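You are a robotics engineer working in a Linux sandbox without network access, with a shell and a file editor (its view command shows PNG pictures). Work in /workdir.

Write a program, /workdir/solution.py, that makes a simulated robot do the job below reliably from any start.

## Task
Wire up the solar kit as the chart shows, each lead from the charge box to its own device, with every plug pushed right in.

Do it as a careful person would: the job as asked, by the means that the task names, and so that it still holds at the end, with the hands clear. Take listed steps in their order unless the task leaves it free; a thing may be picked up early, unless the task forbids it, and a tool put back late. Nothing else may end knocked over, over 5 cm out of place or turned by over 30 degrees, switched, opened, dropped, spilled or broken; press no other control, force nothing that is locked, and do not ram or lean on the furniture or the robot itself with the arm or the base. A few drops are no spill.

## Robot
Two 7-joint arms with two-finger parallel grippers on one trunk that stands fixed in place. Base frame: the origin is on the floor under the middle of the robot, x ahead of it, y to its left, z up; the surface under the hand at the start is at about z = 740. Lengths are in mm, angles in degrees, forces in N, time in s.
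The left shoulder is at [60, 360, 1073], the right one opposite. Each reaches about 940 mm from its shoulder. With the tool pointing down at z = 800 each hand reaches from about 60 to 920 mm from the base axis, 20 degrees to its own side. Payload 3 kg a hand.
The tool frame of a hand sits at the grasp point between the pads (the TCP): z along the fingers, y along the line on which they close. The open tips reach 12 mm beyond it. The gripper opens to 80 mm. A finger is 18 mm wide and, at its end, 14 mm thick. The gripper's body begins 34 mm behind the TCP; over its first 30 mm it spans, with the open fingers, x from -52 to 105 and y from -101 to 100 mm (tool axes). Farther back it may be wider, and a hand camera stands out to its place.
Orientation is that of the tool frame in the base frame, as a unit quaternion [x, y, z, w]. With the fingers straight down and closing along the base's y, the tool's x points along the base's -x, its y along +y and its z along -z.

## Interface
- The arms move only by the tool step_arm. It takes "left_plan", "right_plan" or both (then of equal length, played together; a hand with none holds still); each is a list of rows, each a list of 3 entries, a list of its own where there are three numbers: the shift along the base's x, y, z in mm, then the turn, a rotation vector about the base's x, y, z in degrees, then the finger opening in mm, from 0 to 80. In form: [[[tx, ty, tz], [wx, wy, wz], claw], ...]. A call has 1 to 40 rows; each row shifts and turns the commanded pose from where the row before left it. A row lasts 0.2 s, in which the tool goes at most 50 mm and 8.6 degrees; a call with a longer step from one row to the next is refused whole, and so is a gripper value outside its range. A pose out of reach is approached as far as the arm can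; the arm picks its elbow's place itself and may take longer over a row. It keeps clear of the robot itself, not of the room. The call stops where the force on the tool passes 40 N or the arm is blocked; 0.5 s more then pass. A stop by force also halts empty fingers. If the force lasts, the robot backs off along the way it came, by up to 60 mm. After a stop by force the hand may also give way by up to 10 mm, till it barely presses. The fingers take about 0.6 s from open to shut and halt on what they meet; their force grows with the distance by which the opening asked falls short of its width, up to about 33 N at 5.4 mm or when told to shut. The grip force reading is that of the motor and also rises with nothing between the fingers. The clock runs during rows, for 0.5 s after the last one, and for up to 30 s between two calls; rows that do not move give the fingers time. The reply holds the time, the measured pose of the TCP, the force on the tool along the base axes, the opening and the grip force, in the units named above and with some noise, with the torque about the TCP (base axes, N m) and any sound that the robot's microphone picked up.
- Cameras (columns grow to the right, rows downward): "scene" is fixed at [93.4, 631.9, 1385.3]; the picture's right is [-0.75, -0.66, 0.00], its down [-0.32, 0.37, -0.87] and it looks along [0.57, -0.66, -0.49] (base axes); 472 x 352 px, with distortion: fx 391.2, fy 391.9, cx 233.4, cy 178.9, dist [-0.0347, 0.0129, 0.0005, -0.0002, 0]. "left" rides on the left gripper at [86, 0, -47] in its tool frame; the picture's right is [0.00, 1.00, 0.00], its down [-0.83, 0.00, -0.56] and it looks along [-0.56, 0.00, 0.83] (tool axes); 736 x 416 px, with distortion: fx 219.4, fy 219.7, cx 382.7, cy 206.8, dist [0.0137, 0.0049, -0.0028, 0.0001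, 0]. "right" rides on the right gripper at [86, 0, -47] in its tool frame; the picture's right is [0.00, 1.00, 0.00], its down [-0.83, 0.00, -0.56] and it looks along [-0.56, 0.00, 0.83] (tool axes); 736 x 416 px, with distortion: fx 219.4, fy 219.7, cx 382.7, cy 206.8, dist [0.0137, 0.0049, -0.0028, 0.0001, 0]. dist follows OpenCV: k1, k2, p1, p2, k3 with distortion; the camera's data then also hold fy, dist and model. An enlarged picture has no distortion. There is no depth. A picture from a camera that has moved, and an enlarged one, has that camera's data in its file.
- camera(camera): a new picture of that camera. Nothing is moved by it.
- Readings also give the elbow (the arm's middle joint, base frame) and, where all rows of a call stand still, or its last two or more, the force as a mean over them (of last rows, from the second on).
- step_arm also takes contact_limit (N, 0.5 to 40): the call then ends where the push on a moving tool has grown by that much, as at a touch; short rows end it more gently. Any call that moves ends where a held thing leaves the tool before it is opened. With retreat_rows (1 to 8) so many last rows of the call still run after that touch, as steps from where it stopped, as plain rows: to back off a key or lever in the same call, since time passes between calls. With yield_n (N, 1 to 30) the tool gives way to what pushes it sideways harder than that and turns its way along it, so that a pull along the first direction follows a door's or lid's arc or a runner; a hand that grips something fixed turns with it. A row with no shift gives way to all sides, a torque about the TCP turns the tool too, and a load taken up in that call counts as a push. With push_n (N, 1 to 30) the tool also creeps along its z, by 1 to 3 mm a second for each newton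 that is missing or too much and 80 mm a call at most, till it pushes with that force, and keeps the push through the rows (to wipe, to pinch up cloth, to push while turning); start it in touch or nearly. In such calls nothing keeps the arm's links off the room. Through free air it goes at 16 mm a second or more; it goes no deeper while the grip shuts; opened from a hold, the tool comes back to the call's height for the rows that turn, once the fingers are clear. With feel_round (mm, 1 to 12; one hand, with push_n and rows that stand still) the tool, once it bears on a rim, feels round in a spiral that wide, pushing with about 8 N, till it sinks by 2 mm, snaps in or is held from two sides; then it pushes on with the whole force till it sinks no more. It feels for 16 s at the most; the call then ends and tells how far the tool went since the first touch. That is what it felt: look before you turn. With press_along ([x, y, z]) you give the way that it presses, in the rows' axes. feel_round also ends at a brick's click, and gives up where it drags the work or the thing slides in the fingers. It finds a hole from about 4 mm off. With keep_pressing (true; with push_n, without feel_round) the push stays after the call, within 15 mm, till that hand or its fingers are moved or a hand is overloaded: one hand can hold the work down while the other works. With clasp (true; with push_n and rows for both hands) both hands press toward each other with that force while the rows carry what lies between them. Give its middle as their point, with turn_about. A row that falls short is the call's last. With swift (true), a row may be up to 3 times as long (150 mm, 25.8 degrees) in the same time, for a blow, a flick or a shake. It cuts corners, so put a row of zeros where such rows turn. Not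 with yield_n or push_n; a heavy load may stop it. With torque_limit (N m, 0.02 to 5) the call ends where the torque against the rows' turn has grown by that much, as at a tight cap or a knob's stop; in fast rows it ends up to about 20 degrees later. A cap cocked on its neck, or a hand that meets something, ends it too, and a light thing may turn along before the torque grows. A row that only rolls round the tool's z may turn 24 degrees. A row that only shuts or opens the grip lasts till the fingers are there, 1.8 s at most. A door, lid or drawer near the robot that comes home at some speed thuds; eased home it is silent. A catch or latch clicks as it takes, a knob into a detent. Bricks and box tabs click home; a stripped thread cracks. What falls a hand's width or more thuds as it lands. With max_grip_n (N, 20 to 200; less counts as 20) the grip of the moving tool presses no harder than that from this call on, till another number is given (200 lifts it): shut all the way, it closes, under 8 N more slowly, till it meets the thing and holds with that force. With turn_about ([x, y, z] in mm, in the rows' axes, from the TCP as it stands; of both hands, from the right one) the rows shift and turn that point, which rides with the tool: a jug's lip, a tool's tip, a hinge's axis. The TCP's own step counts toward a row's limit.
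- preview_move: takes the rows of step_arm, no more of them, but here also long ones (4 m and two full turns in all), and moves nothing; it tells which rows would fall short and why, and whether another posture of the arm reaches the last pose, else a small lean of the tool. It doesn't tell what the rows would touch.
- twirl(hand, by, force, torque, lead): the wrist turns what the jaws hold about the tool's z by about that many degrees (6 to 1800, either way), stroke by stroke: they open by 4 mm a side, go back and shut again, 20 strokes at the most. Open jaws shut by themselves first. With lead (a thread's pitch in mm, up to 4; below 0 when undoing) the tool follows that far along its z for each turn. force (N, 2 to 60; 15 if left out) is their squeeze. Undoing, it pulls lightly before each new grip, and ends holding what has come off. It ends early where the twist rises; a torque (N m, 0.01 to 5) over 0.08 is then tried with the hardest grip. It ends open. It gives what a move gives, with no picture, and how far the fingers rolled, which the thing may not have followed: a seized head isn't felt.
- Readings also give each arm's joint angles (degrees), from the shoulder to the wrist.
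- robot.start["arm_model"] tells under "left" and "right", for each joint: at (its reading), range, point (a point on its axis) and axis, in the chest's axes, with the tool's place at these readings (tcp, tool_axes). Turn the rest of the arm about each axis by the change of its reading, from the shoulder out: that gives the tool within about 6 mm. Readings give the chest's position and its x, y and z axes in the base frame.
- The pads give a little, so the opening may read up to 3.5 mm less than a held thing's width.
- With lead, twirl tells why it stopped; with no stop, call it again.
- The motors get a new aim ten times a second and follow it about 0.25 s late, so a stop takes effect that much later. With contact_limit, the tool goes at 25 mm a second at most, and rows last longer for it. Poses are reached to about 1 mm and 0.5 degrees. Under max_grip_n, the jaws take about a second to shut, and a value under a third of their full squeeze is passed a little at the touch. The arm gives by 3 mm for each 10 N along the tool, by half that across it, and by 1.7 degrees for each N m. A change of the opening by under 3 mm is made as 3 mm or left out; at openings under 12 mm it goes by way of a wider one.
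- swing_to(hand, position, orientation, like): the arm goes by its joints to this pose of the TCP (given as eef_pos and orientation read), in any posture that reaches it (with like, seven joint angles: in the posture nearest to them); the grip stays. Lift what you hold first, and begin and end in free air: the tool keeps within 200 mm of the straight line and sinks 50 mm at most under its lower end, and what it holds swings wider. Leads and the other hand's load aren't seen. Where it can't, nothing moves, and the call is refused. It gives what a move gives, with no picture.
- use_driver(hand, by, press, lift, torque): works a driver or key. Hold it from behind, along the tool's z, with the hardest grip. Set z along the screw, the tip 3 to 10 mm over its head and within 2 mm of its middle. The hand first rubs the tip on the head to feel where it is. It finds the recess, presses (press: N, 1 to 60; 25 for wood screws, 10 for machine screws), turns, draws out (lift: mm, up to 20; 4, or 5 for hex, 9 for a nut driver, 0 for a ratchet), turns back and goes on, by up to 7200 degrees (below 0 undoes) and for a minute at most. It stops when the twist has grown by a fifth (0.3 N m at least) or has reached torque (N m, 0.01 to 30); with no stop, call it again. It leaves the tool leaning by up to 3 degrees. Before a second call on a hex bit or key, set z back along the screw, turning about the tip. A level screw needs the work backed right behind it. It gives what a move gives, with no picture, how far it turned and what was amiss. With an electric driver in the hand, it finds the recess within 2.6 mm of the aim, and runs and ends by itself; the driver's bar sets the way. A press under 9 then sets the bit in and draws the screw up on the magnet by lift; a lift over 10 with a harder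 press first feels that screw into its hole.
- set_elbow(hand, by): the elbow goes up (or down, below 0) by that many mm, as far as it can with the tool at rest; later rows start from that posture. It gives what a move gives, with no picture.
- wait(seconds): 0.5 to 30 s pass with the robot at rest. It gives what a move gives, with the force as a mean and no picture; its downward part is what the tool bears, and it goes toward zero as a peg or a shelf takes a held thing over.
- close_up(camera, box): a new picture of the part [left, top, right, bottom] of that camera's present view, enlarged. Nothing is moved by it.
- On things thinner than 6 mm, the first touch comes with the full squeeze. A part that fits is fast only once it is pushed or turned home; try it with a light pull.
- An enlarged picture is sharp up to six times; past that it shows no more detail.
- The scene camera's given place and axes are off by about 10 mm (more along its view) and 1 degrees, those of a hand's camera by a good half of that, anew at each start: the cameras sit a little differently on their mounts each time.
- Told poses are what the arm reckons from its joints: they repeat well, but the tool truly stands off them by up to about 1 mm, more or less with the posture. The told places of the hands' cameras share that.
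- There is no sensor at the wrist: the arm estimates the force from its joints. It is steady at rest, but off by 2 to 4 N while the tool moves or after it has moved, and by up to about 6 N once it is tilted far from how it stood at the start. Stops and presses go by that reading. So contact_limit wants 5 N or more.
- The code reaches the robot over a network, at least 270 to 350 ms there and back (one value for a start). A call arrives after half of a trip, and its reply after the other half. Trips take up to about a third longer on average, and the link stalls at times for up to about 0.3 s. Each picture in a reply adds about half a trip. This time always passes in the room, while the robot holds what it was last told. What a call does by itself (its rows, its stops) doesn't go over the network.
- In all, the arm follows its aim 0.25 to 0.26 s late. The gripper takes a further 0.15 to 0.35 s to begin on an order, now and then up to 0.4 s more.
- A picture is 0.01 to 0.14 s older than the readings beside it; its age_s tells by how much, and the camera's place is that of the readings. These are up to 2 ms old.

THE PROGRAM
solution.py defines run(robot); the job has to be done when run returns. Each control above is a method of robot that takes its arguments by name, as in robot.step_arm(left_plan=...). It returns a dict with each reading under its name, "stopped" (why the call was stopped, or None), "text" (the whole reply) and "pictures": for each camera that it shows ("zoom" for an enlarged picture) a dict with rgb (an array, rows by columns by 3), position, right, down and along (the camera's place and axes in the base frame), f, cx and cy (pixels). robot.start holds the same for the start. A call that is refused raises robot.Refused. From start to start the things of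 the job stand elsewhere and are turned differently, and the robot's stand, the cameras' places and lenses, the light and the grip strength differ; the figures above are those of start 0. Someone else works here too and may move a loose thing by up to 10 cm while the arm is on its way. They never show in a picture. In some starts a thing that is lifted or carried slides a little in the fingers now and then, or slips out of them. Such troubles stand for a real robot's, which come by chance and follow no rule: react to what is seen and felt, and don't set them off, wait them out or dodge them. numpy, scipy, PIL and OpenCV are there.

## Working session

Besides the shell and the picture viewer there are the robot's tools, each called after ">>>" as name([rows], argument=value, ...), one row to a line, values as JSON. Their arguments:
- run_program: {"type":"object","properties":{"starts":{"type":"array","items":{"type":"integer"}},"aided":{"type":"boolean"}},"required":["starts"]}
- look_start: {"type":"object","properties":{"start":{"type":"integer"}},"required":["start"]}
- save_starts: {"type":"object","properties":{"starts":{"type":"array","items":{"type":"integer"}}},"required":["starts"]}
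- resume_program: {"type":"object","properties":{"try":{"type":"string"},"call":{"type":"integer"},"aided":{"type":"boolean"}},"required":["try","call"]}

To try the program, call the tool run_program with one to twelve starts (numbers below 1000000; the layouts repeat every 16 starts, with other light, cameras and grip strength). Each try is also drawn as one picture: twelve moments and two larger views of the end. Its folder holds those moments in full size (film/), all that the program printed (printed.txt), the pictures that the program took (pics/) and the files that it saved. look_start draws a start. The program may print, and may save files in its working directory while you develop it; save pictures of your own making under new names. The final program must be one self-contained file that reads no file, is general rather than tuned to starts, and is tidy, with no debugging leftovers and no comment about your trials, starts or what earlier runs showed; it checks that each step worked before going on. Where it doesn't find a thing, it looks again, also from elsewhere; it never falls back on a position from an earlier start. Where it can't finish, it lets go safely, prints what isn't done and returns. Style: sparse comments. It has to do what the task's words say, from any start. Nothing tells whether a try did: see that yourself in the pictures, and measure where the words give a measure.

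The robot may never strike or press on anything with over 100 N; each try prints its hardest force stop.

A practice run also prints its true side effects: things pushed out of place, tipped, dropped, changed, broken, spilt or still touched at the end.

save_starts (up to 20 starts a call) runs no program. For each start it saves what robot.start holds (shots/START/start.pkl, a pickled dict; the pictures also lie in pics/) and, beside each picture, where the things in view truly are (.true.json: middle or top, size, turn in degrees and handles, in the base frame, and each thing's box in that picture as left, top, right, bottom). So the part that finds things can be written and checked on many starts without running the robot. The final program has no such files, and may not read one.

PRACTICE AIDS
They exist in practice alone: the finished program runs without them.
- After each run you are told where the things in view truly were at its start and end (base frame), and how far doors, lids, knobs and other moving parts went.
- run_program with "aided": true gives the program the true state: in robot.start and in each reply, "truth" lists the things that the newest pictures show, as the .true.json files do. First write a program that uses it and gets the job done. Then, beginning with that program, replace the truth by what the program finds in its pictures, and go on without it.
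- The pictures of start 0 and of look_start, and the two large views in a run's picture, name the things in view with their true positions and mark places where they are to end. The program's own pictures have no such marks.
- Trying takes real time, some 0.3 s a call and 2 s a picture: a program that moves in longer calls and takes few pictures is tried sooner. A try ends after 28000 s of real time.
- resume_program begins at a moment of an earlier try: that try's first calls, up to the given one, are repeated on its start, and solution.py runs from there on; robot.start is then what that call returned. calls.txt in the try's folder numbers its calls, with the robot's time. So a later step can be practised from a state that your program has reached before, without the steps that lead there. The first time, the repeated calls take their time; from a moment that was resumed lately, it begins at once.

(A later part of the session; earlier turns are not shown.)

```bash
cd /workdir && cat solution.py | sed -n 1,480p
```

```text
"""Wires up the solar kit: each lead from its socket on the charge box to its own device."""
from collections import Counter
from dataclasses import dataclass, replace
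from itertools import product

import cv2
import numpy as np
from scipy import ndimage
from scipy.optimize import least_squares
from scipy.spatial import cKDTree
from scipy.spatial.transform import Rotation

X, Y, Z = np.eye(3)
CHART = {"red": "battery", "yellow": "panel", "white": "lamp", "green": "lantern", "blue": "fan", "black": "radio"}
FACES = {"panel": (0.26, 0.27, 0.27), "lamp": (1.05, 1.04, 1.0), "lantern": (0.3, 0.62, 0.32),
         "fan": (0.24, 0.43, 0.78), "radio": (0.54, 0.37, 0.28)}
PAINT = {"red": (200, 35, 30), "yellow": (225, 185, 30), "white": (225, 225, 220),
         "green": (40, 135, 55), "blue": (35, 85, 185), "black": (35, 35, 38)}
BOX_SOCKETS = dict(zip(PAINT, (100, 60, 20, -20, -60, -100)))
HUES = {"red": (27, 16, 0.95), "yellow": (84, 13, 1.05), "green": (155, 30, 0.45), "blue": (-115, 35, 0.75)}
FLAT = ("blue", "black")
SOCKET_HEIGHT = 52.0
TABLE_DEPTH, TABLE_HALF_WIDTH = 500.0, 700.0
MOVES_PER_LEAD = 14


class Trouble(Exception):
    pass


def turn(axis, degrees):
    return Rotation.from_rotvec(np.multiply(axis, degrees), degrees=True).as_matrix()


def rotvec(R):
    return Rotation.from_matrix(R).as_rotvec(degrees=True)


def wrap(angle):
    return (angle + 180.0) % 360.0 - 180.0


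def ramp(value, zero, one):
    return np.clip((value - zero) / (one - zero), 0, 1)


def heading(yaw):
    return turn(Z, yaw) @ X


def tool(yaw, tilt, roll=0.0):
    """Fingers down, leaning by tilt towards the heading yaw, with the camera behind them."""
    return turn(Z, yaw) @ turn(X, roll) @ turn(Y, 180.0 - tilt)


class View:
    """An undistorted picture with the place of its camera."""

    def __init__(self, picture, mount_error):
        self.rgb = np.asarray(picture["rgb"], np.uint8)
        self.f = picture["f"]
        self.middle = np.array([picture["cx"], picture["cy"]])
        self.told_at = np.array(picture["position"], float)
        axes = np.stack([picture["right"], picture["down"], picture["along"]], 1)
        self.told_axes = Rotation.from_matrix(axes).as_matrix()
        self.correct(mount_error)

    def correct(self, mount_error):
        self.at = self.told_at + self.told_axes @ mount_error[:3]
        self.axes = self.told_axes @ turn(mount_error[3:], 1)

    def project(self, points):
        q = (np.asarray(points) - self.at) @ self.axes
        return q[..., :2] / np.maximum(q[..., 2:], 1e-3) * self.f + self.middle

    def homography(self, origin, across, down):
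        lens = np.array([[self.f, 0, self.middle[0]], [0, self.f, self.middle[1]], [0, 0, 1]])
        return lens @ self.axes.T @ np.stack([across, down, origin - self.at], 1)

    def warp(self, image, origin, across, down, shape, border=cv2.BORDER_CONSTANT):
        return cv2.warpPerspective(image, self.homography(origin, across, down), shape[::-1], borderMode=border,
                                   flags=cv2.INTER_LINEAR | cv2.WARP_INVERSE_MAP)

    def plane(self, *grid):
        """The picture laid onto a plane, and where on it the picture has data."""
        seen = self.warp(np.full(self.rgb.shape[:2], 255, np.uint8), *grid) == 255
        return self.warp(self.rgb, *grid, cv2.BORDER_REPLICATE).astype(np.float32), seen


class Arm:
    def __init__(self, robot, name, readings):
        self.robot, self.name, self.readings = robot, name, readings
        self.side = 1 if name == "left" else -1
        self.opening = float(np.clip(self.read("grip_width"), 0, 80))
        self.shoulder = np.add(robot.start["chest position"], robot.start["arm_model"][name]["point"][0])
        self.kit, self.heard = None, ""
        self.mount_error = np.zeros(6)
        self.lens = robot.start["pictures"][name]
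        self.mounts = []
        self.note_mount(View(self.lens, self.mount_error))

    def read(self, what):
        return np.array(self.readings[f"{self.name}_{what}"], float)

    @property
    def at(self):
        return self.read("eef_pos")

    @property
    def axes(self):
        return Rotation.from_quat(self.read("orientation")).as_matrix()

    def note_mount(self, view):
        self.mounts.append((self.axes.T @ (view.told_at - self.at), self.axes.T @ view.told_axes))
        self.mount_at = np.mean([m[0] for m in self.mounts], 0)
        self.mount_axes = Rotation.from_matrix([m[1] for m in self.mounts]).mean().as_matrix()

    def pose(self, at, yaw, tilt):
        """A pose of the tool, from the kit's frame to the base's."""
        return self.kit.base(at), tool(self.kit.yaw + yaw, tilt)

    def unwound(self, yaw):
        """The same heading, within the turn that the wrist can make."""
        return wrap(yaw + 50 * self.side) - 50 * self.side

    @property
    def yaw(self):
        across = self.axes[:, 1]
        return self.unwound(np.degrees(np.arctan2(-across[0], across[1])) - self.kit.yaw)

    @property
    def tilt(self):
        return np.degrees(np.arcsin(-self.axes[2, 0]))

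    @property
    def place(self):
        return self.kit.local(self.at)

    def strain(self, at, yaw, tilt=28):
        """A cost that rises as a place and heading in the kit's frame near the end of the arm's reach."""
        way = self.kit.base(at) - self.shoulder
        twist = (self.unwound(yaw) - np.degrees(np.arctan2(way[..., 1], way[..., 0]))) * self.side
        to_wrist = np.linalg.norm(way[..., :2], axis=-1) - 210 * np.sin(np.radians(tilt)) * np.cos(np.radians(twist))
        return 30 * (ramp(twist, 95, 135) ** 2 + ramp(twist, -150, -200) ** 2
                     + ramp(to_wrist, 760, 815) ** 2 + ramp(to_wrist - 2 * tilt, 270, 210) ** 2)

    def within_reach(self, at, R):
        """The pose, shifted level if the arm would be folded tight or at full stretch there."""
        way = at - R[:, 2] * 210 - self.shoulder
        level = np.linalg.norm(way[:2])
        least, most = (np.sqrt(max(radius ** 2 - way[2] ** 2, 0)) for radius in (335, 775))
        return at + way * (1, 1, 0) * (np.clip(level, least, most) / level - 1), R

    def between(self, start, end, yaw, tilt):
        """The poses by which the hand passes between two places in the kit's frame as it takes on this yaw and tilt."""
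        count = 3 if np.linalg.norm(end - start) > 300 else 1
        stations = np.linspace([*start, self.yaw, self.tilt], [*end, self.unwound(yaw), tilt], count + 2)[1:-1]
        return [self.within_reach(*self.pose(station[:3], *station[3:])) for station in stations]

    def rows(self, poses, step=40.0, spin=8.0):
        rows, p0, R0 = [], self.at, self.axes
        for p, R in poses:
            shift, twist = np.asarray(p) - p0, rotvec(R @ R0.T)
            n = int(max(np.linalg.norm(shift) / step, np.linalg.norm(twist) / spin)) + 1
            rows += [[(shift / n).tolist(), (twist / n).tolist(), self.opening]] * n
            p0, R0 = np.asarray(p), R
        return rows

    def still(self, n):
        return [[[0.0] * 3, [0.0] * 3, self.opening]] * n

    def note(self, reply):
        self.readings.update(reply)
        self.heard += " ".join(line for line in reply["text"].splitlines() if line.startswith("heard"))
        return reply

    def play(self, rows, **options):
        """Runs the rows and returns why they were stopped, if they were."""
        for i in range(0, len(rows), 40):
            reply = self.note(self.robot.step_arm(**{f"{self.name}_plan": rows[i:i + 40]}, **options))
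            if reply["stopped"]:
                return reply["stopped"]
        return None

    def go(self, *poses, step=40.0, spin=8.0, settle=0, **options):
        return self.play(self.rows(poses, step, spin) + self.still(settle), **options)

    def reaches(self, *poses):
        rows = self.rows(poses, step=400.0, spin=70.0)
        reply = self.robot.preview_move(**{f"{self.name}_plan": rows})
        return "fall short" not in reply["text"]

    def raise_elbow(self):
        aside = np.cross(Z, self.at - self.axes[:, 2] * 210 - self.shoulder)
        if abs((self.read("elbow") - self.shoulder) @ aside) > 110 * np.linalg.norm(aside):
            self.note(self.robot.set_elbow(hand=self.name, by=250))

    @property
    def contorted(self):
        return (abs(self.read("joint angles")[[0, 2, 4]]) > 105).any()

    def is_at(self, at, R):
        return np.linalg.norm(self.at - at) < 6 and np.linalg.norm(rotvec(R @ self.axes.T)) < 4

    def rest(self):
        """Takes the hand out of the other arm's way, with the elbow up."""
        at, R = self.shoulder + (340, 190 * self.side, -20), tool(0, 0)
        self.go(self.within_reach((self.at + at) / 2, tool(self.yaw / 2 if self.kit else 0, 0)), (at, R))
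        if self.contorted or not self.is_at(at, R):
            self.note(self.robot.swing_to(hand=self.name, position=at.tolist(), orientation=[0.0, 1.0, 0.0, 0.0],
                                          like=[0.0, -20.0, 0.0, 130.0, 0.0, 70.0, 0.0]))
        if not self.is_at(at, R):
            raise Trouble(f"the {self.name} arm is stuck")
        self.raise_elbow()

    def grip(self, opening, **options):
        self.opening = float(opening)
        self.play(self.still(2), **options)
        return float(self.read("grip_width"))

    def look(self, points):
        """An enlarged picture of the part of the view that holds these points."""
        axes = self.axes @ self.mount_axes
        q = (np.asarray(points) - self.at - self.axes @ self.mount_at) @ axes - self.mount_error[:3]
        q = q @ turn(self.mount_error[3:], 1)
        pixels = q[:, :2] / np.maximum(q[:, 2:], 1.0) * self.lens["f"] + [self.lens["cx"], self.lens["cy"]]
        full = np.array(self.lens["rgb"].shape[1::-1])
        low, high = np.clip(pixels.min(0), 0, full), np.clip(pixels.max(0), 0, full)
        size = full * np.clip(((high - low) / full).max(), 1 / 6, 0.98)
        low = np.clip((low + high - size) / 2, 0, full - size)
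        box = [int(v) for v in (*low, *(low + size))]
        view = View(self.robot.close_up(camera=self.name, box=box)["pictures"]["zoom"], self.mount_error)
        if len(self.mounts) < 30:
            self.note_mount(view)
        return view


def around(centre, half):
    return np.asarray(centre) + np.array([[a, b, c] for a in (-1, 1) for b in (-1, 1) for c in (-1, 1)]) * half


# ---- the sockets ----

def plate_pattern(flat, u, v, ground, plate=185.0):
    """A socket's light plate and dark hole, drawn over the coordinates u, v (mm from its middle)."""
    def inside(distance):
        return np.clip(0.5 - distance / 0.6, 0, 1)[..., None]

    hole = np.maximum(abs(u) - 7.0, abs(v) - 3.2) if flat else np.hypot(u, v) - 3.6
    image = ground + (plate - ground) * inside(np.maximum(abs(u) - 11, abs(v) - 8))
    return (image + (40.0 - image) * inside(hole)).astype(np.float32)


def box_pattern():
    """The front of the charge box at 1 mm a pixel: six sockets, each under the colour of its lead."""
    v, u = np.mgrid[42:-17:-1, 122:-123:-1].astype(float)
    image = np.full(u.shape + (3,), 80.0)
    for colour, y in BOX_SOCKETS.items():
        image = plate_pattern(colour in FLAT, u - y, v, image)
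        image[(abs(u - y) <= 16) & (abs(v - 33) <= 5)] = PAINT[colour]
    return cv2.GaussianBlur(image, (0, 0), 1.2)


def best_match(image, pattern):
    """Score and sub-pixel place (column, row) of the pattern's corner."""
    scores = cv2.matchTemplate(image, pattern, cv2.TM_CCOEFF_NORMED)
    _, score, _, (c, r) = cv2.minMaxLoc(scores)
    if not (0 < r < scores.shape[0] - 1 and 0 < c < scores.shape[1] - 1):
        return 0.0, np.array([c, r], float)
    fine = [(a - b) / min(2 * (a - 2 * m + b), -1e-9) for a, m, b in (scores[r, c - 1:c + 2], scores[r - 1:r + 2, c])]
    return score, np.array([c, r]) + fine


def find_box(view, guess, yaw, reach):
    """The middle of the box's row of sockets, sought within reach (ahead, aside, up) of a guess."""
    ahead, left = heading(yaw), heading(yaw + 90)
    pattern, best = box_pattern(), (0.0, None)
    shape = (pattern.shape[0] + 2 * reach[2], pattern.shape[1] + 2 * reach[1])
    for depth in np.arange(-reach[0], reach[0] + 1, 4.0):
        corner = guess + ahead * depth + left * reach[1] + Z * reach[2]
        image, seen = view.plane(corner + left * 122 + Z * 42, -left, -Z, shape)
        image[~seen] = 80
        score, (c, r) = best_match(cv2.GaussianBlur(image, (0, 0), 1.0), pattern)
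        if score > best[0]:
            best = score, corner - left * c - Z * r
    return best[1] if best[0] > 0.5 else None


def find_plate(view, guess, yaw, flat, reach=5.0, pale=False):
    """The middle of a socket on the upright plane through the guess."""
    left, cell = heading(yaw + 90), 0.2
    v, u = np.mgrid[50:-51:-1, 70:-71:-1] * cell
    pattern = plate_pattern(flat, u, v, np.full(u.shape + (1,), 205.0 if pale else 70.0))[..., 0]
    n = int(reach / cell)
    corner = guess + (left + Z) * n * cell
    image, seen = view.plane(corner + left * 14 + Z * 10, -left * cell, -Z * cell, (101 + 2 * n, 141 + 2 * n))
    score, (c, r) = best_match(cv2.GaussianBlur(image.min(2), (0, 0), 1.0), cv2.GaussianBlur(pattern, (0, 0), 1.5))
    if score < 0.75 or not seen[int(r):int(r) + 101, int(c):int(c) + 141].all():
        return None
    return corner - (left * c + Z * r) * cell


def box_sightings(view, middle, yaw):
    sightings = []
    for colour, y in BOX_SOCKETS.items():
        place = find_plate(view, middle + heading(yaw + 90) * y, yaw, colour in FLAT)
        if place is not None:
            sightings.append((y, *view.project(place)))
    return np.array(sightings)


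def adjust(seen, middle, yaw):
    """The camera's mounting error and the box's place that best explain all sightings."""
    def misfit(x):
        parts = [x[:3] / 30.0, x[3:6] / 2.0, x[9:] / 30.0]
        for view, sightings in seen:
            view.correct(x[:6])
            places = x[6:9] + sightings[:, :1] * heading(x[9] + 90)
            parts.append((view.project(places) - sightings[:, 1:]).ravel() * 250.0 / view.f)
        return np.concatenate(parts)

    fit = least_squares(misfit, np.r_[np.zeros(6), middle, yaw], loss="soft_l1", f_scale=0.5)
    return fit.x[:6], fit.x[6:9], fit.x[9], np.sqrt(np.mean(misfit(fit.x)[7:] ** 2))


class Kit:
    """The kit as one arm and its camera see it. Its frame: x into the sockets, y to the left, z up from the table."""

    def __init__(self, middle, yaw):
        self.middle, self.yaw = middle, yaw
        self.axes = turn(Z, yaw)
        self.origin = middle - Z * SOCKET_HEIGHT

    def base(self, points):
        return self.origin + np.asarray(points, float) @ self.axes.T

    def local(self, points):
        return (np.asarray(points) - self.origin) @ self.axes


def facing(arm, target, R, distance):
    """The pose that shows the target clear of the fingers."""
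    ray = R @ arm.mount_axes @ turn(X, 6) @ Z
    return target - ray * distance - R @ arm.mount_at, R


def calibrate(arm, middle):
    """Looks at the charge box from several sides to learn how the camera sits on the hand."""
    seen, yaw, error = [], 0.0, np.inf
    arm.opening = 80.0
    for distance, swing, tilt, roll in ((340, 0, 20, 0), (270, -35, 30, 0), (270, 35, 30, 0), (260, 0, 30, 30),
                                        (260, 0, 30, -30), (330, 0, 5, 0), (210, 0, 40, 0), (215, 0, 28, 0)):
        arm.go(facing(arm, middle, tool(yaw + swing * arm.side, tilt, roll), distance))
        view = arm.look(around(middle + Z * 12, (10, 140, 45)))
        found = find_box(view, middle, yaw, (28, 25, 25) if seen else (60, 60, 45))
        sightings = [] if found is None else box_sightings(view, found, yaw)
        if len(sightings) >= 3:
            seen.append((view, sightings))
            arm.mount_error, middle, yaw, error = adjust(seen, found, yaw)
    if len(seen) < 5 or error > 1.0:
        raise Trouble(f"the {arm.name} camera could not measure the charge box")
    return Kit(middle, yaw)


def device_lead(view, kit, place):
    """The lead that the chart gives to the device round this socket, which is known by its face."""
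    face = view.plane(place + kit.axes @ [0, 20, 50], -kit.axes[:, 1], -Z, (75, 41))[0] + 8
    plate = np.median(face[[44, 56], 12:29], (0, 1))
    paint = np.log(np.median(face[62:72, 12:29], (0, 1)) / plate)
    device = min(FACES, key=lambda name: np.linalg.norm(paint - np.log(FACES[name])) + 2 * np.std(paint - np.log(FACES[name])))
    lettering = np.log(face[3:13] / plate)
    if device == "panel" and np.mean(lettering[..., 1] - lettering[..., 2] > 0.45) > 0.08:
        device = "battery"
    return next(colour for colour in CHART if CHART[colour] == device)


def find_devices(arm, kit, distance):
    """The sockets of the devices on this arm's side of the charge box, by the colour of their lead."""
    sightings = {}
    for middle in arm.side * np.array([200, 310, 420]):
        arm.go(facing(arm, kit.base([0, middle, SOCKET_HEIGHT]), tool(kit.yaw, 26), distance))
        view = arm.look(kit.base(around((0, middle, 65), (5, 90, 45))))
        for y in middle + arm.side * np.arange(-64, 65, 8):
            guess = kit.base([0, y, SOCKET_HEIGHT])
            for flat, pale in ((False, False), (True, False), (False, True)):
                place = find_plate(view, guess, kit.yaw, flat, pale=pale)
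                colour = None if place is None else device_lead(view, kit, place)
                if colour and (colour in FLAT, CHART[colour] == "lamp") == (flat, pale):
                    sightings.setdefault(colour, []).append(kit.local(place))
    return {colour: np.median(places, 0) for colour, places in sightings.items() if np.ptp(places, axis=0).max() < 5}


# ---- the leads ----

LIKELY, SURE = 0.42, 0.56


def body_half(colour):
    return np.array([15.0, 9.0, 6.0] if colour in FLAT else [15.0, 7.0, 7.0])


class Plug:
    """A plug in the kit's frame: x, y, z of its body's middle, then yaw, pitch and roll. Its own x is its tip's way."""

    def __init__(self, colour, pose):
        self.colour, self.pose, self.half = colour, np.array(pose, float), body_half(colour)
        self.at, self.yaw = self.pose[:3], wrap(self.pose[3])
        self.axes = Rotation.from_euler("ZYX", self.pose[3:], degrees=True).as_matrix()
        self.score, self.cord = 0.0, np.zeros((0, 3))
        trust = ramp(self.at[2] - self.half[2], 0.3, 1.0)
        self.raised, self.sag = trust * (self.at[2] - self.half[2]), trust * self.pose[4]

    def overlaps(self, other):
        ends = 16 * abs(self.axes[:, 0] @ other.axes[:, 0])
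        return (abs((other.at - self.at) @ self.axes) < self.half + other.half + (ends, -2.5, -5)).all()

    def outline(self, eye, rays):
        """How much of each ray's pixel the body with its sleeve, and the metal tip, cover."""
        eye, rays = (eye - self.at) @ self.axes, rays @ self.axes
        j, k = [1, 2, 0], [2, 0, 1]
        a, b = rays[:, j], rays[:, k]
        length = np.hypot(a, b) + 1e-9
        a, b = a / length, b / length

        def cover(x, half, radius):
            o, h = eye - X * x, np.subtract(half, radius)
            gaps = abs(o[j] * b - o[k] * a) - h[j] * abs(b) - h[k] * abs(a)
            return 0.5 - 0.5 * np.tanh((gaps.max(1) - radius) / 1.0)

        tip = (5, 6, 2.3) if self.colour in FLAT else (5, 2.7, 2.7)
        body, tip = np.maximum(cover(0, self.half, 2.2), cover(-19, (6, 3.7, 3.7), 3.0)), cover(20, tip, 1.5)
        return (body * (1 - tip), tip) if eye[0] > 15 else (body, tip * (1 - body))

    def points(self):
        body = np.mgrid[-1:1:7j, -1:1:3j, -1:1:3j].reshape(3, -1).T * self.half
        ends = [[x, y, z] for x in (-24, -20, 20, 24) for y in (-3.5, 3.5) for z in (-2, 3)]
        return self.at + np.vstack([body, ends]) @ self.axes.T


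class Shot:
    """A view of the table in the kit's frame, with each pixel's likeness to the colours of the leads."""

    def __init__(self, view, kit):
        self.view, self.kit, self.eye = view, kit, kit.local(view.at)
        v, u = np.indices(view.rgb.shape[:2], np.float32)
        self.rays = np.dstack([u - view.middle[0], v - view.middle[1], u * 0 + view.f]) @ (view.axes.T @ kit.axes)
        x, y = (self.eye[i] + self.rays[..., i] * self.eye[2] / np.maximum(-self.rays[..., 2], 1e-3) for i in (0, 1))
        self.within_edges = (x > 4 - TABLE_DEPTH) & (abs(y) < TABLE_HALF_WIDTH - 4)
        self.on_table = self.within_edges & (x < -17)
        level = np.log(cv2.GaussianBlur(view.rgb.astype(np.float32), (0, 0), 0.6) + 8)
        table = self.table_level(level)
        unshaded = cv2.blur(cv2.morphologyEx(table, cv2.MORPH_CLOSE, np.ones((21, 21))), (5, 5))
        self.masks = self.colours(*(level - cv2.resize(t, level.shape[1::-1]) for t in (table, unshaded)))
        self.tones = np.dstack([level.mean(2), self.masks["black"]]).astype(np.float32)

    def table_level(self, level):
        """The bare table's colour at each pixel, shadows included."""
        small, bare = level[2::4, 2::4], self.on_table[2::4, 2::4]
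        table = np.median(small[bare], 0)
        for size, spread in ((15, 9.0), (9, 0.3)):
            off = small - table
            bare = bare & (np.ptp(off, axis=2) < 0.22) & (abs(off.mean(2)) < spread)
            nearest = ndimage.distance_transform_edt(~bare, return_distances=False, return_indices=True)
            table = cv2.medianBlur(((small[tuple(nearest)] - 2) * 70 + 0.5).astype(np.uint8), size) / 70 + 2
        return cv2.blur(table.astype(np.float32), (3, 3))

    def colours(self, off, off_unshaded):
        light, a, b = off.mean(2), off[..., 0] - off[..., 1], (off[..., 0] + off[..., 1]) / 2 - off[..., 2]
        hue, strength = np.degrees(np.arctan2(b, a)), np.hypot(a, b)
        grey = ramp(strength, 0.3, 0.15)
        masks = {"white": ramp(light, 0.05, 0.45) * grey,
                 "black": ramp(off_unshaded.mean(2), -0.1, -0.65) * grey * self.on_table}
        for colour, (middle, width, full) in HUES.items():
            masks[colour] = ramp(strength, 0.15 * full, full) * ramp(abs(wrap(hue - middle)), width + 8, width)
        return {colour: mask * self.within_edges for colour, mask in masks.items()}

    def tones_at(self, points):
        """The lightness and the blackness of the picture at rows of points."""
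        q = (points - np.float32(self.eye)) @ np.float32(self.kit.axes.T @ self.view.axes)
        pixels = q[..., :2] / q[..., 2:] * np.float32(self.view.f) + np.float32(self.view.middle)
```

```bash
cd /workdir && ls runs/034_start176 && ls runs/034_start176/pics | grep png | sort -n | tail -30 | tr '\n' ' '; cat runs/034_start184/printed.txt; cat t26.py
```

```text
calls.txt
film
film.png
pics
printed.txt
solution.py
331_zoom.png 333_zoom.png 353_zoom.png 355_zoom.png 357_zoom.png 374_zoom.png 376_zoom.png 378_zoom.png 395_zoom.png 397_zoom.png 399_zoom.png 416_zoom.png 418_zoom.png 420_zoom.png 439_zoom.png 441_zoom.png 443_zoom.png 460_zoom.png 462_zoom.png 464_zoom.png 483_zoom.png 485_zoom.png 487_zoom.png 505_zoom.png 507_zoom.png 509_zoom.png 526_zoom.png 528_zoom.png 532_zoom.png 534_zoom.png could not plug in the black lead this time: the left hand did not get the plug's tip
could not plug in the black lead this time: the left hand did not get the plug's tip
not done: black lead to the radio
from off import *
rows=[]
for d in sorted(glob.glob(f'runs/{sys.argv[1]}'),key=lambda d:int(d.split('start')[1])):
    tiles={}
    for f in sorted(glob.glob(d+'/d*final.pkl'))[-4:]:
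        V,k,T,S=pickle.load(open(f,'rb')); v=mkview(V[0]); kit=mkkit(k); eye=kit.local(v.at)
        for c,o,at,fl in S:
            if c=='blue' and eye[1]<0 and (o=='charge box')==(eye[1]>-150):
                s=2.0
                im=bgr(v.plane(kit.base(at+(14,36,6)),-kit.axes[:,1]/s,-kit.axes[:,0]/s,(int(66*s),int(72*s)))[0])
                for x in (-1,-31): cv2.line(im,(0,int((14-x)*s)),(40,int((14-x)*s)),(255,0,255),1)
                tiles[o]=im
    im=np.hstack([tiles['charge box'],tiles['fan']]); cv2.putText(im,d.split('start')[1],(3,125),0,.5,(255,255,255),2); rows.append(im)
while len(rows)%4: rows.append(rows[0]*0)
cv2.imwrite('v/final.png',np.vstack([np.hstack(rows[i:i+4]) for i in range(0,len(rows),4)]))
```

```bash
cd /workdir && cat solution.py | sed -n 480,880p
```

```text
        pixels = q[..., :2] / q[..., 2:] * np.float32(self.view.f) + np.float32(self.view.middle)
        return np.moveaxis(cv2.remap(self.tones, pixels, None, cv2.INTER_LINEAR, borderMode=cv2.BORDER_REPLICATE), 2, 0)

    def window(self, plug):
        corners = self.view.project(self.kit.base(around(plug.at, (32, 32, 10))))
        low, high = np.maximum(corners.min(0), 0).astype(int), np.maximum(corners.max(0), 0).astype(int)
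        return np.s_[low[1]:high[1], low[0]:high[0]]

    def without(self, plugs, colour):
        mask = self.masks[colour].copy()
        for plug in plugs:
            window = self.window(plug)
            covered = np.max(plug.outline(self.eye, self.rays[window].reshape(-1, 3)), 0)
            mask[window] *= covered.reshape(mask[window].shape) < 0.02
        return mask


def fit_plug(plug, shots, known=()):
    """The pose near this one whose outline best matches the colour in all shots."""
    data = []
    for shot in shots:
        window = shot.window(plug)
        rays = shot.rays[window].reshape(-1, 3)
        nearest = (plug.at - shot.eye) @ rays.T / (rays ** 2).sum(1)
        passing = (shot.eye + rays * nearest[:, None] - plug.at) @ plug.axes
        near = np.flatnonzero((abs(passing[:, 0]) < 28) & (np.hypot(passing[:, 1], passing[:, 2]) < 16))
        near = np.random.default_rng(0).permutation(near)[:900]
        masks = {colour: mask[window].ravel()[near] for colour, mask in shot.masks.items()}
        own = masks.pop(plug.colour)
        foreign = np.max([ramp(m, 0.75, 1.0) if colour == "black" else m for colour, m in masks.items()], 0)
        free = 1 - np.max([p.outline(shot.eye, rays[near])[0] for p in known] + [0 * own], 0)
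        data.append((shot.eye, rays[near], own * free, 1 - foreign, free))

    def compare(trial):
        parts = []
        for eye, rays, own, clear, free in data:
            body, tip = trial.outline(eye, rays)
            parts.append([body * free, tip, own, clear])
        return np.hstack(parts)

    def misfit(pose):
        trial = Plug(plug.colour, pose)
        body, tip, own, weight = compare(trial)
        expected = body + 0.4 * (plug.colour == "white") * tip
        sunk = max(abs(trial.axes[2]) @ (trial.half - 2.2) + 2.2 - pose[2], 0)
        return np.r_[(pose - plug.pose) / (6, 6, 5, 30, 10, 5), 5 * sunk, (expected - own) * weight]

    fit = least_squares(misfit, plug.pose, method="lm", x_scale=(1, 1, 1, 4, 4, 6), ftol=2e-3, max_nfev=70)
    found = Plug(plug.colour, fit.x)
    body, tip, own, weight = compare(found)
    inside, outside = body * weight, (1 - body + (8 if plug.colour in FLAT else 0) * tip) * weight
    found.score = inside @ own / (inside.sum() + 20) - outside @ own / (outside.sum() + 20)
    return found


def edge_probes(on_edge, gap):
    """Pairs of short lines on a flat plug, lighter one first; what their step in tone counts, and what its mere size."""
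    width, top, tip_width, tip_top = (5.5, 8.5, 2.3, 6) if on_edge else (8.5, 5.5, 6, 2.3)
    pairs = [((21, 0, tip_top), (10, 0, top), Y * (tip_width - 1.5), 1, 0),
             ((25 - gap, 0, tip_top), (25 + gap, 0, tip_top), Y * (tip_width - 1.5), 0.25, 0.25)]
    for s in (1, -1):
        pairs += [((s * (14.5 + gap), 0, top), (s * (14.5 - gap), 0, top), Y * (width - 2), 0, 0.5),
                  ((0, s * (width + gap), top), (0, s * (width - gap), top), X * 12, 0, 1),
                  ((21, s * (tip_width - gap), tip_top), (21, s * (tip_width + gap), tip_top), X * 2.5, 0.35, 0.15),
                  ((-23, s * 7, 0), (-23, 0, 0), X * 3, 0.5, 0)]
    lines = [np.add(middle, np.linspace(-1, 1, 5)[:, None] * pair[2]) for pair in pairs for middle in pair[:2]]
    face = [(x, y * (width - 3), top) for x in (-11, -5.5, 0, 5.5, 11) for y in (-1, 0, 1)]
    return np.float32(np.vstack([face, *lines])), np.array([pair[3:] for pair in pairs])


def edge_scores(poses, on_edge, gap, shots):
    """How well each pose puts an evenly dark top face within the edges that the shots show."""
    probes, weights = edge_probes(on_edge, gap)
    axes = np.float32(Rotation.from_euler("ZYX", poses[:, 3:], degrees=True).as_matrix())
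    points, total = probes @ axes.transpose(0, 2, 1) + np.float32(poses[:, None, :3]), 0
    for shot in shots:
        light, black = shot.tones_at(points)
        face, pairs = light[:, :15], light[:, 15:].reshape(len(poses), -1, 2, 5)
        steps = np.tanh((pairs[:, :, 0] - pairs[:, :, 1]) / 0.12).mean(2)
        uneven = np.tanh(abs(face - face.mean(1, keepdims=True)) / 0.1).mean(1)
        total += steps @ weights[:, 0] + abs(steps) @ weights[:, 1] + 2 * (ramp(black[:, :15], 0, 0.7).mean(1) - uneven)
    sunk = (9 if on_edge else 6) + np.radians(abs(poses[:, 4:])) @ (13, 5) - poses[:, 2]
    return total / len(shots) / 8.5 - 0.13 - 0.02 * np.maximum(sunk, 0) - ((poses[:, 4:] / (120, 150)) ** 2).sum(1)


def fit_by_edges(guess, on_edge, shots, known):
    """Glints and shadows blur a black plug's colour, so it is sought by its edges, in a swarm of poses that narrows."""
    chance = np.random.default_rng(0)
    poses = [*guess.at[:2], 10 + 3 * on_edge, 0, 0, 0] + chance.uniform(-1, 1, (20000, 6)) * (16, 16, 5, 180, 8, 0)
    for gap, keep, spread in ((2.2, 150, 1.5), (1.6, 60, 1.0), (1.3, 20, 0.7), (1.3, 10, 0.4), (1.3, 1, 0.0)):
        scores = edge_scores(poses, on_edge, gap, shots)
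        scores -= sum((abs((poses[:, :3] - plug.at) @ plug.axes) < (26, 11, 9)).all(1) for plug in known)
        poses = np.repeat(poses[np.argsort(-scores)[:keep]], 2000 // keep, 0)
        poses += chance.normal(0, spread, poses.shape) * (1, 1, 1, 4, 4, 6)
    found = Plug(guess.colour, poses[0])
    found.score = scores.max()
    return found


class Scene:
    """The loose plugs and the cords on the table, from shots taken from several places."""
    CELL = 2.0
    LOW, HIGH = np.arange(2.0, 18, 3), np.arange(21.0, 58, 4)

    def __init__(self, shots, middle, half, loose):
        self.shots, self.middle, self.half = shots, middle, half
        self.corner = middle - 1.35 * half
        self.shape = tuple(int(size / self.CELL) for size in np.minimum(middle + 1.35 * half, (-10, np.inf)) - self.corner)
        self.plugs, self.cords = [], {}
        for colour in PAINT:
            hull = self.hull([shot.masks[colour] for shot in shots], self.LOW)
            plugs = self.find_plugs(colour, hull, loose[colour])
            likeness, height = self.cord_map(colour, plugs)
            for plug in plugs:
                plug.cord = self.follow_cord(plug, likeness, height)[0]
            self.plugs += plugs
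            self.cords[colour] = self.ridge(likeness, height, 0.7 if colour == "black" else 0.35)

    def grid(self, kit, z):
        return kit.base([*self.corner, z]), kit.axes[:, 1] * self.CELL, kit.axes[:, 0] * self.CELL

    def hull(self, masks, heights):
        """How far all shots agree on the colour, for each place at each height."""
        return np.min([[shot.view.warp(mask, *self.grid(shot.kit, z), self.shape) for z in heights]
                       for shot, mask in zip(self.shots, masks)], 0)

    def find_plugs(self, colour, hull, count):
        yaws = np.arange(0, 180, 15.0)
        u, v = np.mgrid[-21:22:3, -12:13:3].reshape(2, -1)
        width = body_half(colour)[1]
        solid = (abs(u) < 15) & (abs(v) < width)
        empty = (abs(u) > 15) & (abs(v) > 4) | (abs(v) > width)
        weights = solid / solid.sum() - 0.7 * empty / empty.sum()
        offsets = np.stack([turn(Z, yaw)[:2, :2] @ [u, v] for yaw in yaws], 1) / self.CELL
        guesses = []
        for z, layer in zip(self.LOW[2::2], hull[2::2]):
            thick = cv2.blur(layer, (5, 5))
            for cell in np.argwhere(thick > 0.45)[:1000 * count]:
                scores = ndimage.map_coordinates(layer, offsets + cell[:, None, None], order=1) @ weights
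                guesses.append((scores.max() - z / 100, [*(self.corner + cell * self.CELL), z, yaws[scores.argmax()], 0, 0]))
        tried, fits, plugs = [], [], []
        for _, pose in sorted(guesses, reverse=True):
            if sum(plug.score > SURE for plug in plugs) == count or len(tried) > count + 1:
                break
            if not any((abs((pose[:3] - p.at) @ p.axes)[:2] < (20, 11)).all() for p in tried + fits):
                tried.append(Plug(colour, pose))
                fits.append(self.either_way(tried[-1], plugs, hull[:3].max(0)))
                plugs = self.distinct(fits)[:count]
        return plugs

    def distinct(self, fits):
        plugs = []
        for fit in sorted(fits, key=lambda plug: -plug.score):
            if fit.score > LIKELY and not any(plug.overlaps(fit) for plug in self.plugs + plugs):
                plugs.append(fit)
        return plugs

    def either_way(self, guess, known, likeness):
        """The better of two fits: flat or on edge for a black plug, else the way round that has its cord behind it."""
        if guess.colour == "black":
            sure = [plug for plug in known if plug.score > SURE]
            return max((fit_by_edges(guess, on_edge, self.shots, sure) for on_edge in (False, True)), key=lambda p: p.score)
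        ahead = fit_plug(guess, self.shots, known)
        back = fit_plug(Plug(guess.colour, [*ahead.at, ahead.yaw + 180, 0, 0]), self.shots, known)
        merits = [plug.score + 0.2 * self.follow_cord(plug, likeness, likeness, 10)[1] for plug in (ahead, back)]
        return ahead if merits[0] > merits[1] else back

    def cord_map(self, colour, plugs):
        """Seen from above: how like this cord each place is, and at what height."""
        masks = [shot.without(plugs, colour) for shot in self.shots]
        low = self.hull(masks, self.LOW)
        lying = cv2.dilate(low[0], np.ones((3, 3)))
        for shot, mask in zip(self.shots, masks):
            onto_picture = shot.view.homography(*self.grid(shot.kit, self.LOW[0]))
            mask *= cv2.warpPerspective(lying, onto_picture, mask.shape[::-1]) < 0.35
        hull = np.vstack([low, self.hull(masks, self.HIGH)])
        level = np.argmax([cv2.GaussianBlur(layer ** 2, (0, 0), 1.5) for layer in hull], 0)
        return np.take_along_axis(hull, level[None], 0)[0], np.r_[self.LOW, self.HIGH][level]

    def ridge(self, likeness, height, least):
        found = (likeness > least) & (likeness > 0.8 * cv2.dilate(likeness, np.ones((3, 3))))
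        found &= likeness - cv2.morphologyEx(likeness, cv2.MORPH_OPEN, np.ones((7, 7))) > 0.3
        points = np.c_[self.corner + np.argwhere(found) * self.CELL, np.where(height > 6, height, 2)[found]]
        return points[(points[:, 0] < -18) & (points[:, 0] < -0.6 * points[:, 2])]

    def follow_cord(self, plug, likeness, height, steps=50):
        """Points 5 mm apart along the cord from the plug's sleeve on, and how plain it was to see."""
        point, yaw, path, total = (plug.at - plug.axes[:, 0] * 25)[:2], plug.yaw + 180, [], 0.0
        bends = np.arange(-36, 37, 4.0)
        while len(path) < steps:
            ways = np.stack([np.cos(np.radians(yaw + bends)), np.sin(np.radians(yaw + bends))])
            cells = ((point - self.corner)[:, None, None] + ways[..., None] * np.arange(3, 22, 2.0)) / self.CELL
            scores = ndimage.map_coordinates(likeness, cells, order=1).mean(1) - abs(bends) / 400
            best = scores.argmax()
            if scores[best] < 0.12 and len(path) > 3:
                break
            point, yaw, total = point + ways[:, best] * 5, yaw + bends[best], total + scores[best]
            path.append([*point, np.median(ndimage.map_coordinates(height, cells[:, best, :3], order=0))])
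        return np.array(path), total / steps


# ---- ways to get at a plug ----

FINGER = 14.5
HAND_PARTS = [((0, 0, -72), (18, 101, 38)), ((-35, 0, -62), (17, 45, 17)), ((69, 0, -72), (19, 30, 25)),
              ((77, 0, -82), (28, 30, 20)), ((0, 0, -190), (50, 50, 80))]
HAND_CORNERS = np.vstack([around(*part) for part in HAND_PARTS])


def tip_drop(tilt):
    """How far the fingers reach below the TCP."""
    return 12 * np.cos(np.radians(tilt)) + 9 * abs(np.sin(np.radians(tilt)))


def hand_reach(yaw, tilt):
    """How far the hand stands out from the TCP towards the devices."""
    return (HAND_CORNERS @ tool(yaw, tilt)[0]).max()


def hand_gaps(q):
    return np.min([(abs(q - centre) - half).max(-1) for centre, half in HAND_PARTS], 0)


def distances(points, others):
    return cKDTree(others).query(points)[0] if len(others) else np.full(np.shape(points)[:-1], np.inf)


@dataclass(eq=False)
class Socket:
    """The radio is the tallest thing in the row: the hand must lean back further and hold the plug shorter there."""
    colour: str
    owner: str
    at: np.ndarray
    filled: bool = False

    def __post_init__(self):
        self.tilt, self.set_back = (31.0, 11.0) if self.owner == "radio" else (28.0, 8.0)
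        self.plug = Plug(self.colour, [*(self.at - X * 15.5), 0, 0, 0])

    def shows_empty(self, view, kit):
        return find_plate(view, kit.base(self.at), kit.yaw, self.colour in FLAT, pale=self.owner == "lamp") is not None

    def bars(self, plug):
        """Whether a plug seated here would keep the hand from that loose one."""
        nearest = -hand_reach(plug.yaw, 28) - 4
        poses = [([min(plug.at[0], nearest), plug.at[1], 16], tool(plug.yaw, 28))]
        if plug.at[0] > nearest:
            poses.append((plug.at - heading(plug.yaw) * 10 + (16, 0, 15), tool(0, 30)))
        return any(hand_gaps((self.plug.points() - at) @ R).min() < 7 for at, R in poses)


@dataclass(eq=False)
class Move:
    """A way to get at a plug: where the hand goes down, in the kit's frame, and what it does from there."""
    kind: str
    plug: Plug
    at: np.ndarray
    yaw: float
    tilt: float
    opening: float
    cost: float
    widths: tuple = (0.0, 0.0)
    behind: float = 0.0
    twist: float = 0.0
    arm: Arm = None
    socket: Socket = None
    lane: np.ndarray = None
    guarded: bool = False

    def wall_gap(self):
        return -self.at[0] - hand_reach(self.yaw, self.tilt)


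class Surroundings:
    """Everything on the table but one plug and the first stretch of its cord."""

    def __init__(self, scene, plug, sockets):
        self.scene, self.plug = scene, plug
        self.fast_ends = [s.at for s in sockets if s.filled and s.colour == plug.colour]
        self.others = [p for p in scene.plugs if p is not plug]
        seated = [socket.plug for socket in sockets if socket.filled]
        other_end = [p.cord[:5] for p in self.others if p.colour == plug.colour]
        self.solid = np.vstack([p.points() for p in self.others + seated] + other_end + [np.zeros((0, 3))])
        own = np.vstack([plug.at - plug.axes[:, 0] * 25, plug.cord[:32]])
        self.cords = np.vstack([points[distances(points[:, :2], own[:, :2]) > 5] if colour == plug.colour else points
                                for colour, points in scene.cords.items()])
        for other in scene.plugs:
            q = (self.cords - other.at) @ other.axes
            glint = (abs(q - (21, 0, 0)) < (7, other.half[1] - 1, 7)).all(1)
            self.cords = self.cords[~glint & ~(abs(q + (0, 0, 4)) < other.half + (1, 0.5, 0)).all(1)]
        drawn_out = Plug(plug.colour, [-122, *plug.pose[1:]])
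        self.open_ground = -158 if any(s.filled and s.bars(drawn_out) for s in sockets) else -122

    def hindrance(self, move):
        """A cost for all that the hand would meet or pinch on its way down."""
        R, cost = tool(move.yaw, move.tilt), 0.0
        for points, size, many, weights in ((self.solid, 1.5, 2, (14, 14)), (self.cords, 2.5, 10, (8, 0.6))):
            points = points[(abs(points - move.at) < 135).all(1)]
            q = (points - move.at - np.array([0, 8, 16, 30, 45])[:, None, None] * Z) @ R
            flare = 0.6 * np.clip(-4 - q[..., 2], 0, 24)
            fingers = np.max([abs(q[..., 0]) - 9, abs(q[..., 1]) - move.opening / 2 - FINGER - flare, q[..., 2] - 12], 0)
            for gaps, weight in zip((fingers, hand_gaps(q)), weights):
                cost += weight * np.tanh(ramp(gaps.min(0), size, size - 3).sum() / many)
        return cost

    def crossed(self, start, end):
        """Whether a cord lies across this stretch of the plug's length."""
        q = (self.cords - self.plug.at) @ self.plug.axes
        return np.sum((q[:, 0] > start) & (q[:, 0] < end) & (abs(q[:, 1]) < 14) & (q[:, 2] > 3)) > 4

    def in_lane(self):
        """The plugs that lie where this one has to be drawn out, and whether cords lie there."""
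        x, y, _ = self.plug.at - heading(self.plug.yaw) * 8
        cords = (abs(self.cords[:, 1] - y) < 25) & (self.cords[:, 0] > self.open_ground - 26) & (self.cords[:, 0] < x - 8)
        return [p for p in self.others if abs(p.at[1] - y) < 48 and self.open_ground - 26 < p.at[0] < x], cords.sum() > 10

    def takes(self, socket):
        """The grip that plugs in: by the rear of the body, with the hand leaning back from the socket."""
        plug, width = self.plug, 2 * self.plug.half[1]
        widest = 2 * np.hypot(*plug.half[1:]) - 1.8 if plug.raised > 1 else width
        tilt, set_back = min(socket.tilt - plug.sag, 35), np.interp(plug.sag, (-8, -2), (13, socket.set_back))
        at = plug.at - heading(plug.yaw) * set_back
        at[2] = tip_drop(tilt) + 1.2 + max(plug.raised + 8 * np.sin(np.radians(plug.sag)), 0)
        askew = 2 * ramp(plug.sag, -6, -14) + 6 * (ramp(plug.sag, 18, 28) + ramp(plug.raised, 7, 14))
        for slack, cost in ((9, 0.0), (5, 0.6)):
            yield Move("plug in", plug, at, plug.yaw, tilt, widest + slack, cost + askew,
                       (10.2, widest + 1), set_back, socket=socket)

    def holds(self):
        """Grips that will do to lay the plug elsewhere: by its body, sleeve or tip, or by its cord."""
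        plug, width = self.plug, 2 * self.plug.half[1]
        spots = []
        for along, size, cost in ((0, width, 0.0), (-8, width, 0.1), (8, width, 0.3), (-27.5, 9, 0.8), (27.5, 12, 2.0)):
            point = plug.at + plug.axes[:, 0] * along
            for floor, high in ((max(point[2] - 5, 2.6), 0.0), (max(point[2] - 3, 5.5), 0.5)):
                spots += [(point, plug.yaw, floor, size + slack, -along, cost + high + tight)
                          for slack, tight in ((10, 0.0), (5, 0.7))]
        for i in range(1, min(len(plug.cord) - 1, 20), 2):
            way = plug.cord[i - 1] - plug.cord[i + 1]
            floor = max(plug.cord[i, 2] - 8, 1.0)
            spots.append((plug.cord[i], np.degrees(np.arctan2(way[1], way[0])), floor, 14, 30 + 5 * i, 2.5 + 0.25 * i))
        for point, yaw, floor, opening, behind, cost in spots:
            for tilt, twist in ((0, 0), (0, 180)) + ((20, 0), (20, 180), (20, 20), (20, -20)) * int(point[0] > -115):
                at = np.array([*point[:2], floor + tip_drop(tilt)]) - heading(yaw + twist) * tilt / 8
                skewed = twist % 180 != 0
                yield Move("lay aside", plug, at, yaw + twist, tilt, opening + 7 * skewed,
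                           cost + tilt / 40 + 0.3 * (twist == 180) + skewed, (0.8, width + 5), behind, twist)

    def rakes(self):
        """Shut fingers go down behind a plug that lies too near the devices for a grip, and draw it out."""
        plug, points = self.plug, self.plug.points()
        for along, cost in ((-8, 0.0), (0, 0.3), (-16, 0.3), (10, 1.0)):
            point = plug.at + plug.axes[:, 0] * along
            far_side = points[abs(points[:, 1] - point[1]) < FINGER + 2, 0].max()
            for tilt in (18, 30, 35):
                heel = np.array([9, 0, 12]) @ tool(0, tilt)[0]
                wanted = far_side - heel + 6 * np.tan(np.radians(tilt)) + 2.5
                at = np.array([min(wanted, -hand_reach(0, tilt) - 3), point[1], max(point[2] + 0.5, 6.5) + tip_drop(tilt)])
                short = wanted - at[0]
                yield Move("draw out", plug, at, 0.0, tilt, 0.0, 1.0 + cost + tilt / 60 + 0.03 * short ** 2)

    def resting_places(self, move, next_arm):
        """Poses (x, y, yaw) on open ground from which the next arm can take the plug, the best first."""
        plug = self.plug
        low = np.maximum(self.scene.middle - 0.9 * self.scene.half, (55 - TABLE_DEPTH, 65 - TABLE_HALF_WIDTH))
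        high = np.minimum(self.scene.middle + 0.9 * self.scene.half, (-145, TABLE_HALF_WIDTH - 65))
        x, y, yaw = np.mgrid[high[0]:low[0]:-12, low[1]:high[1]:12, -120:121:15].reshape(3, -1)
        places, ways = np.c_[x, y], np.c_[np.cos(np.radians(yaw)), np.sin(np.radians(yaw))]
        cost = sum(weight * ramp(distances(places + ways * along, points[:, :2]), clear, 5) ** 1.5
                   for along, points, clear, weight in ((-4, self.solid, 46, 30), (-4, self.cords, 38, 10),
                                                        (-55, self.solid, 28, 4), (-105, self.solid, 45, 4),
                                                        (-35, self.cords[self.cords[:, 2] > 25], 110, 8)))
        cord = plug.cord[:40]
        anchor = cord[-1, :2] + (cord[-1, :2] - cord[-4, :2]) / 3 * (40 - len(cord))
        pull = places - ways * 80 - anchor
        stretch = np.linalg.norm(pull, axis=1) - 145
        before, after = (np.degrees(np.arctan2(way[..., 1], way[..., 0])) for way in (plug.at[:2] - anchor, pull))
        bend = plug.yaw + wrap(before - plug.yaw) + wrap(after - before) - yaw
        cost += 3 * ramp(stretch, 0, -120) + 3 * ramp(stretch, 60, 260) + (bend / 110) ** 2
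        trail = anchor + pull * np.linspace(0, 1, 12)[:, None, None]
        for other in self.others:
            cost += 1.5 * ramp(np.linalg.norm(trail - other.at[:2], axis=2).min(0), 45, 15)
        for end in self.fast_ends:
            cost += 20 * ramp(np.linalg.norm(places - ways * 80 - end[:2], axis=1), 380, 480)
        way_there = np.linalg.norm(places - plug.at[:2], axis=1)
        cost += way_there / 150 + 3 * ramp(way_there + abs(wrap(yaw - plug.yaw)), 50, 20)
        hands, arm = places - ways * move.behind, move.arm
        cost += 10 * ramp(x - 80 * ways[:, 0], 40 - TABLE_DEPTH, -TABLE_DEPTH)
        cost += arm.strain(np.c_[hands, 0 * x], yaw + move.twist, move.tilt)
        cost += 20 * (abs(arm.unwound(yaw + move.twist) - arm.unwound(move.yaw) - yaw + plug.yaw) > 180)
        cost += 6 * ramp(y * next_arm.side, -120, -520)
        cost += np.max([next_arm.strain(np.c_[places, 0 * x], yaw + spring_back)
                        for spring_back in (0.3 * bend + 12 * next_arm.side, np.clip(bend, -35, 35))], 0)
        return np.c_[x, y, yaw][np.argsort(cost)]


# ---- the handling ----

TURNING_LINE = -145.0
TOUCH = 8.0
HOIST_HEIGHT = 615.0
```

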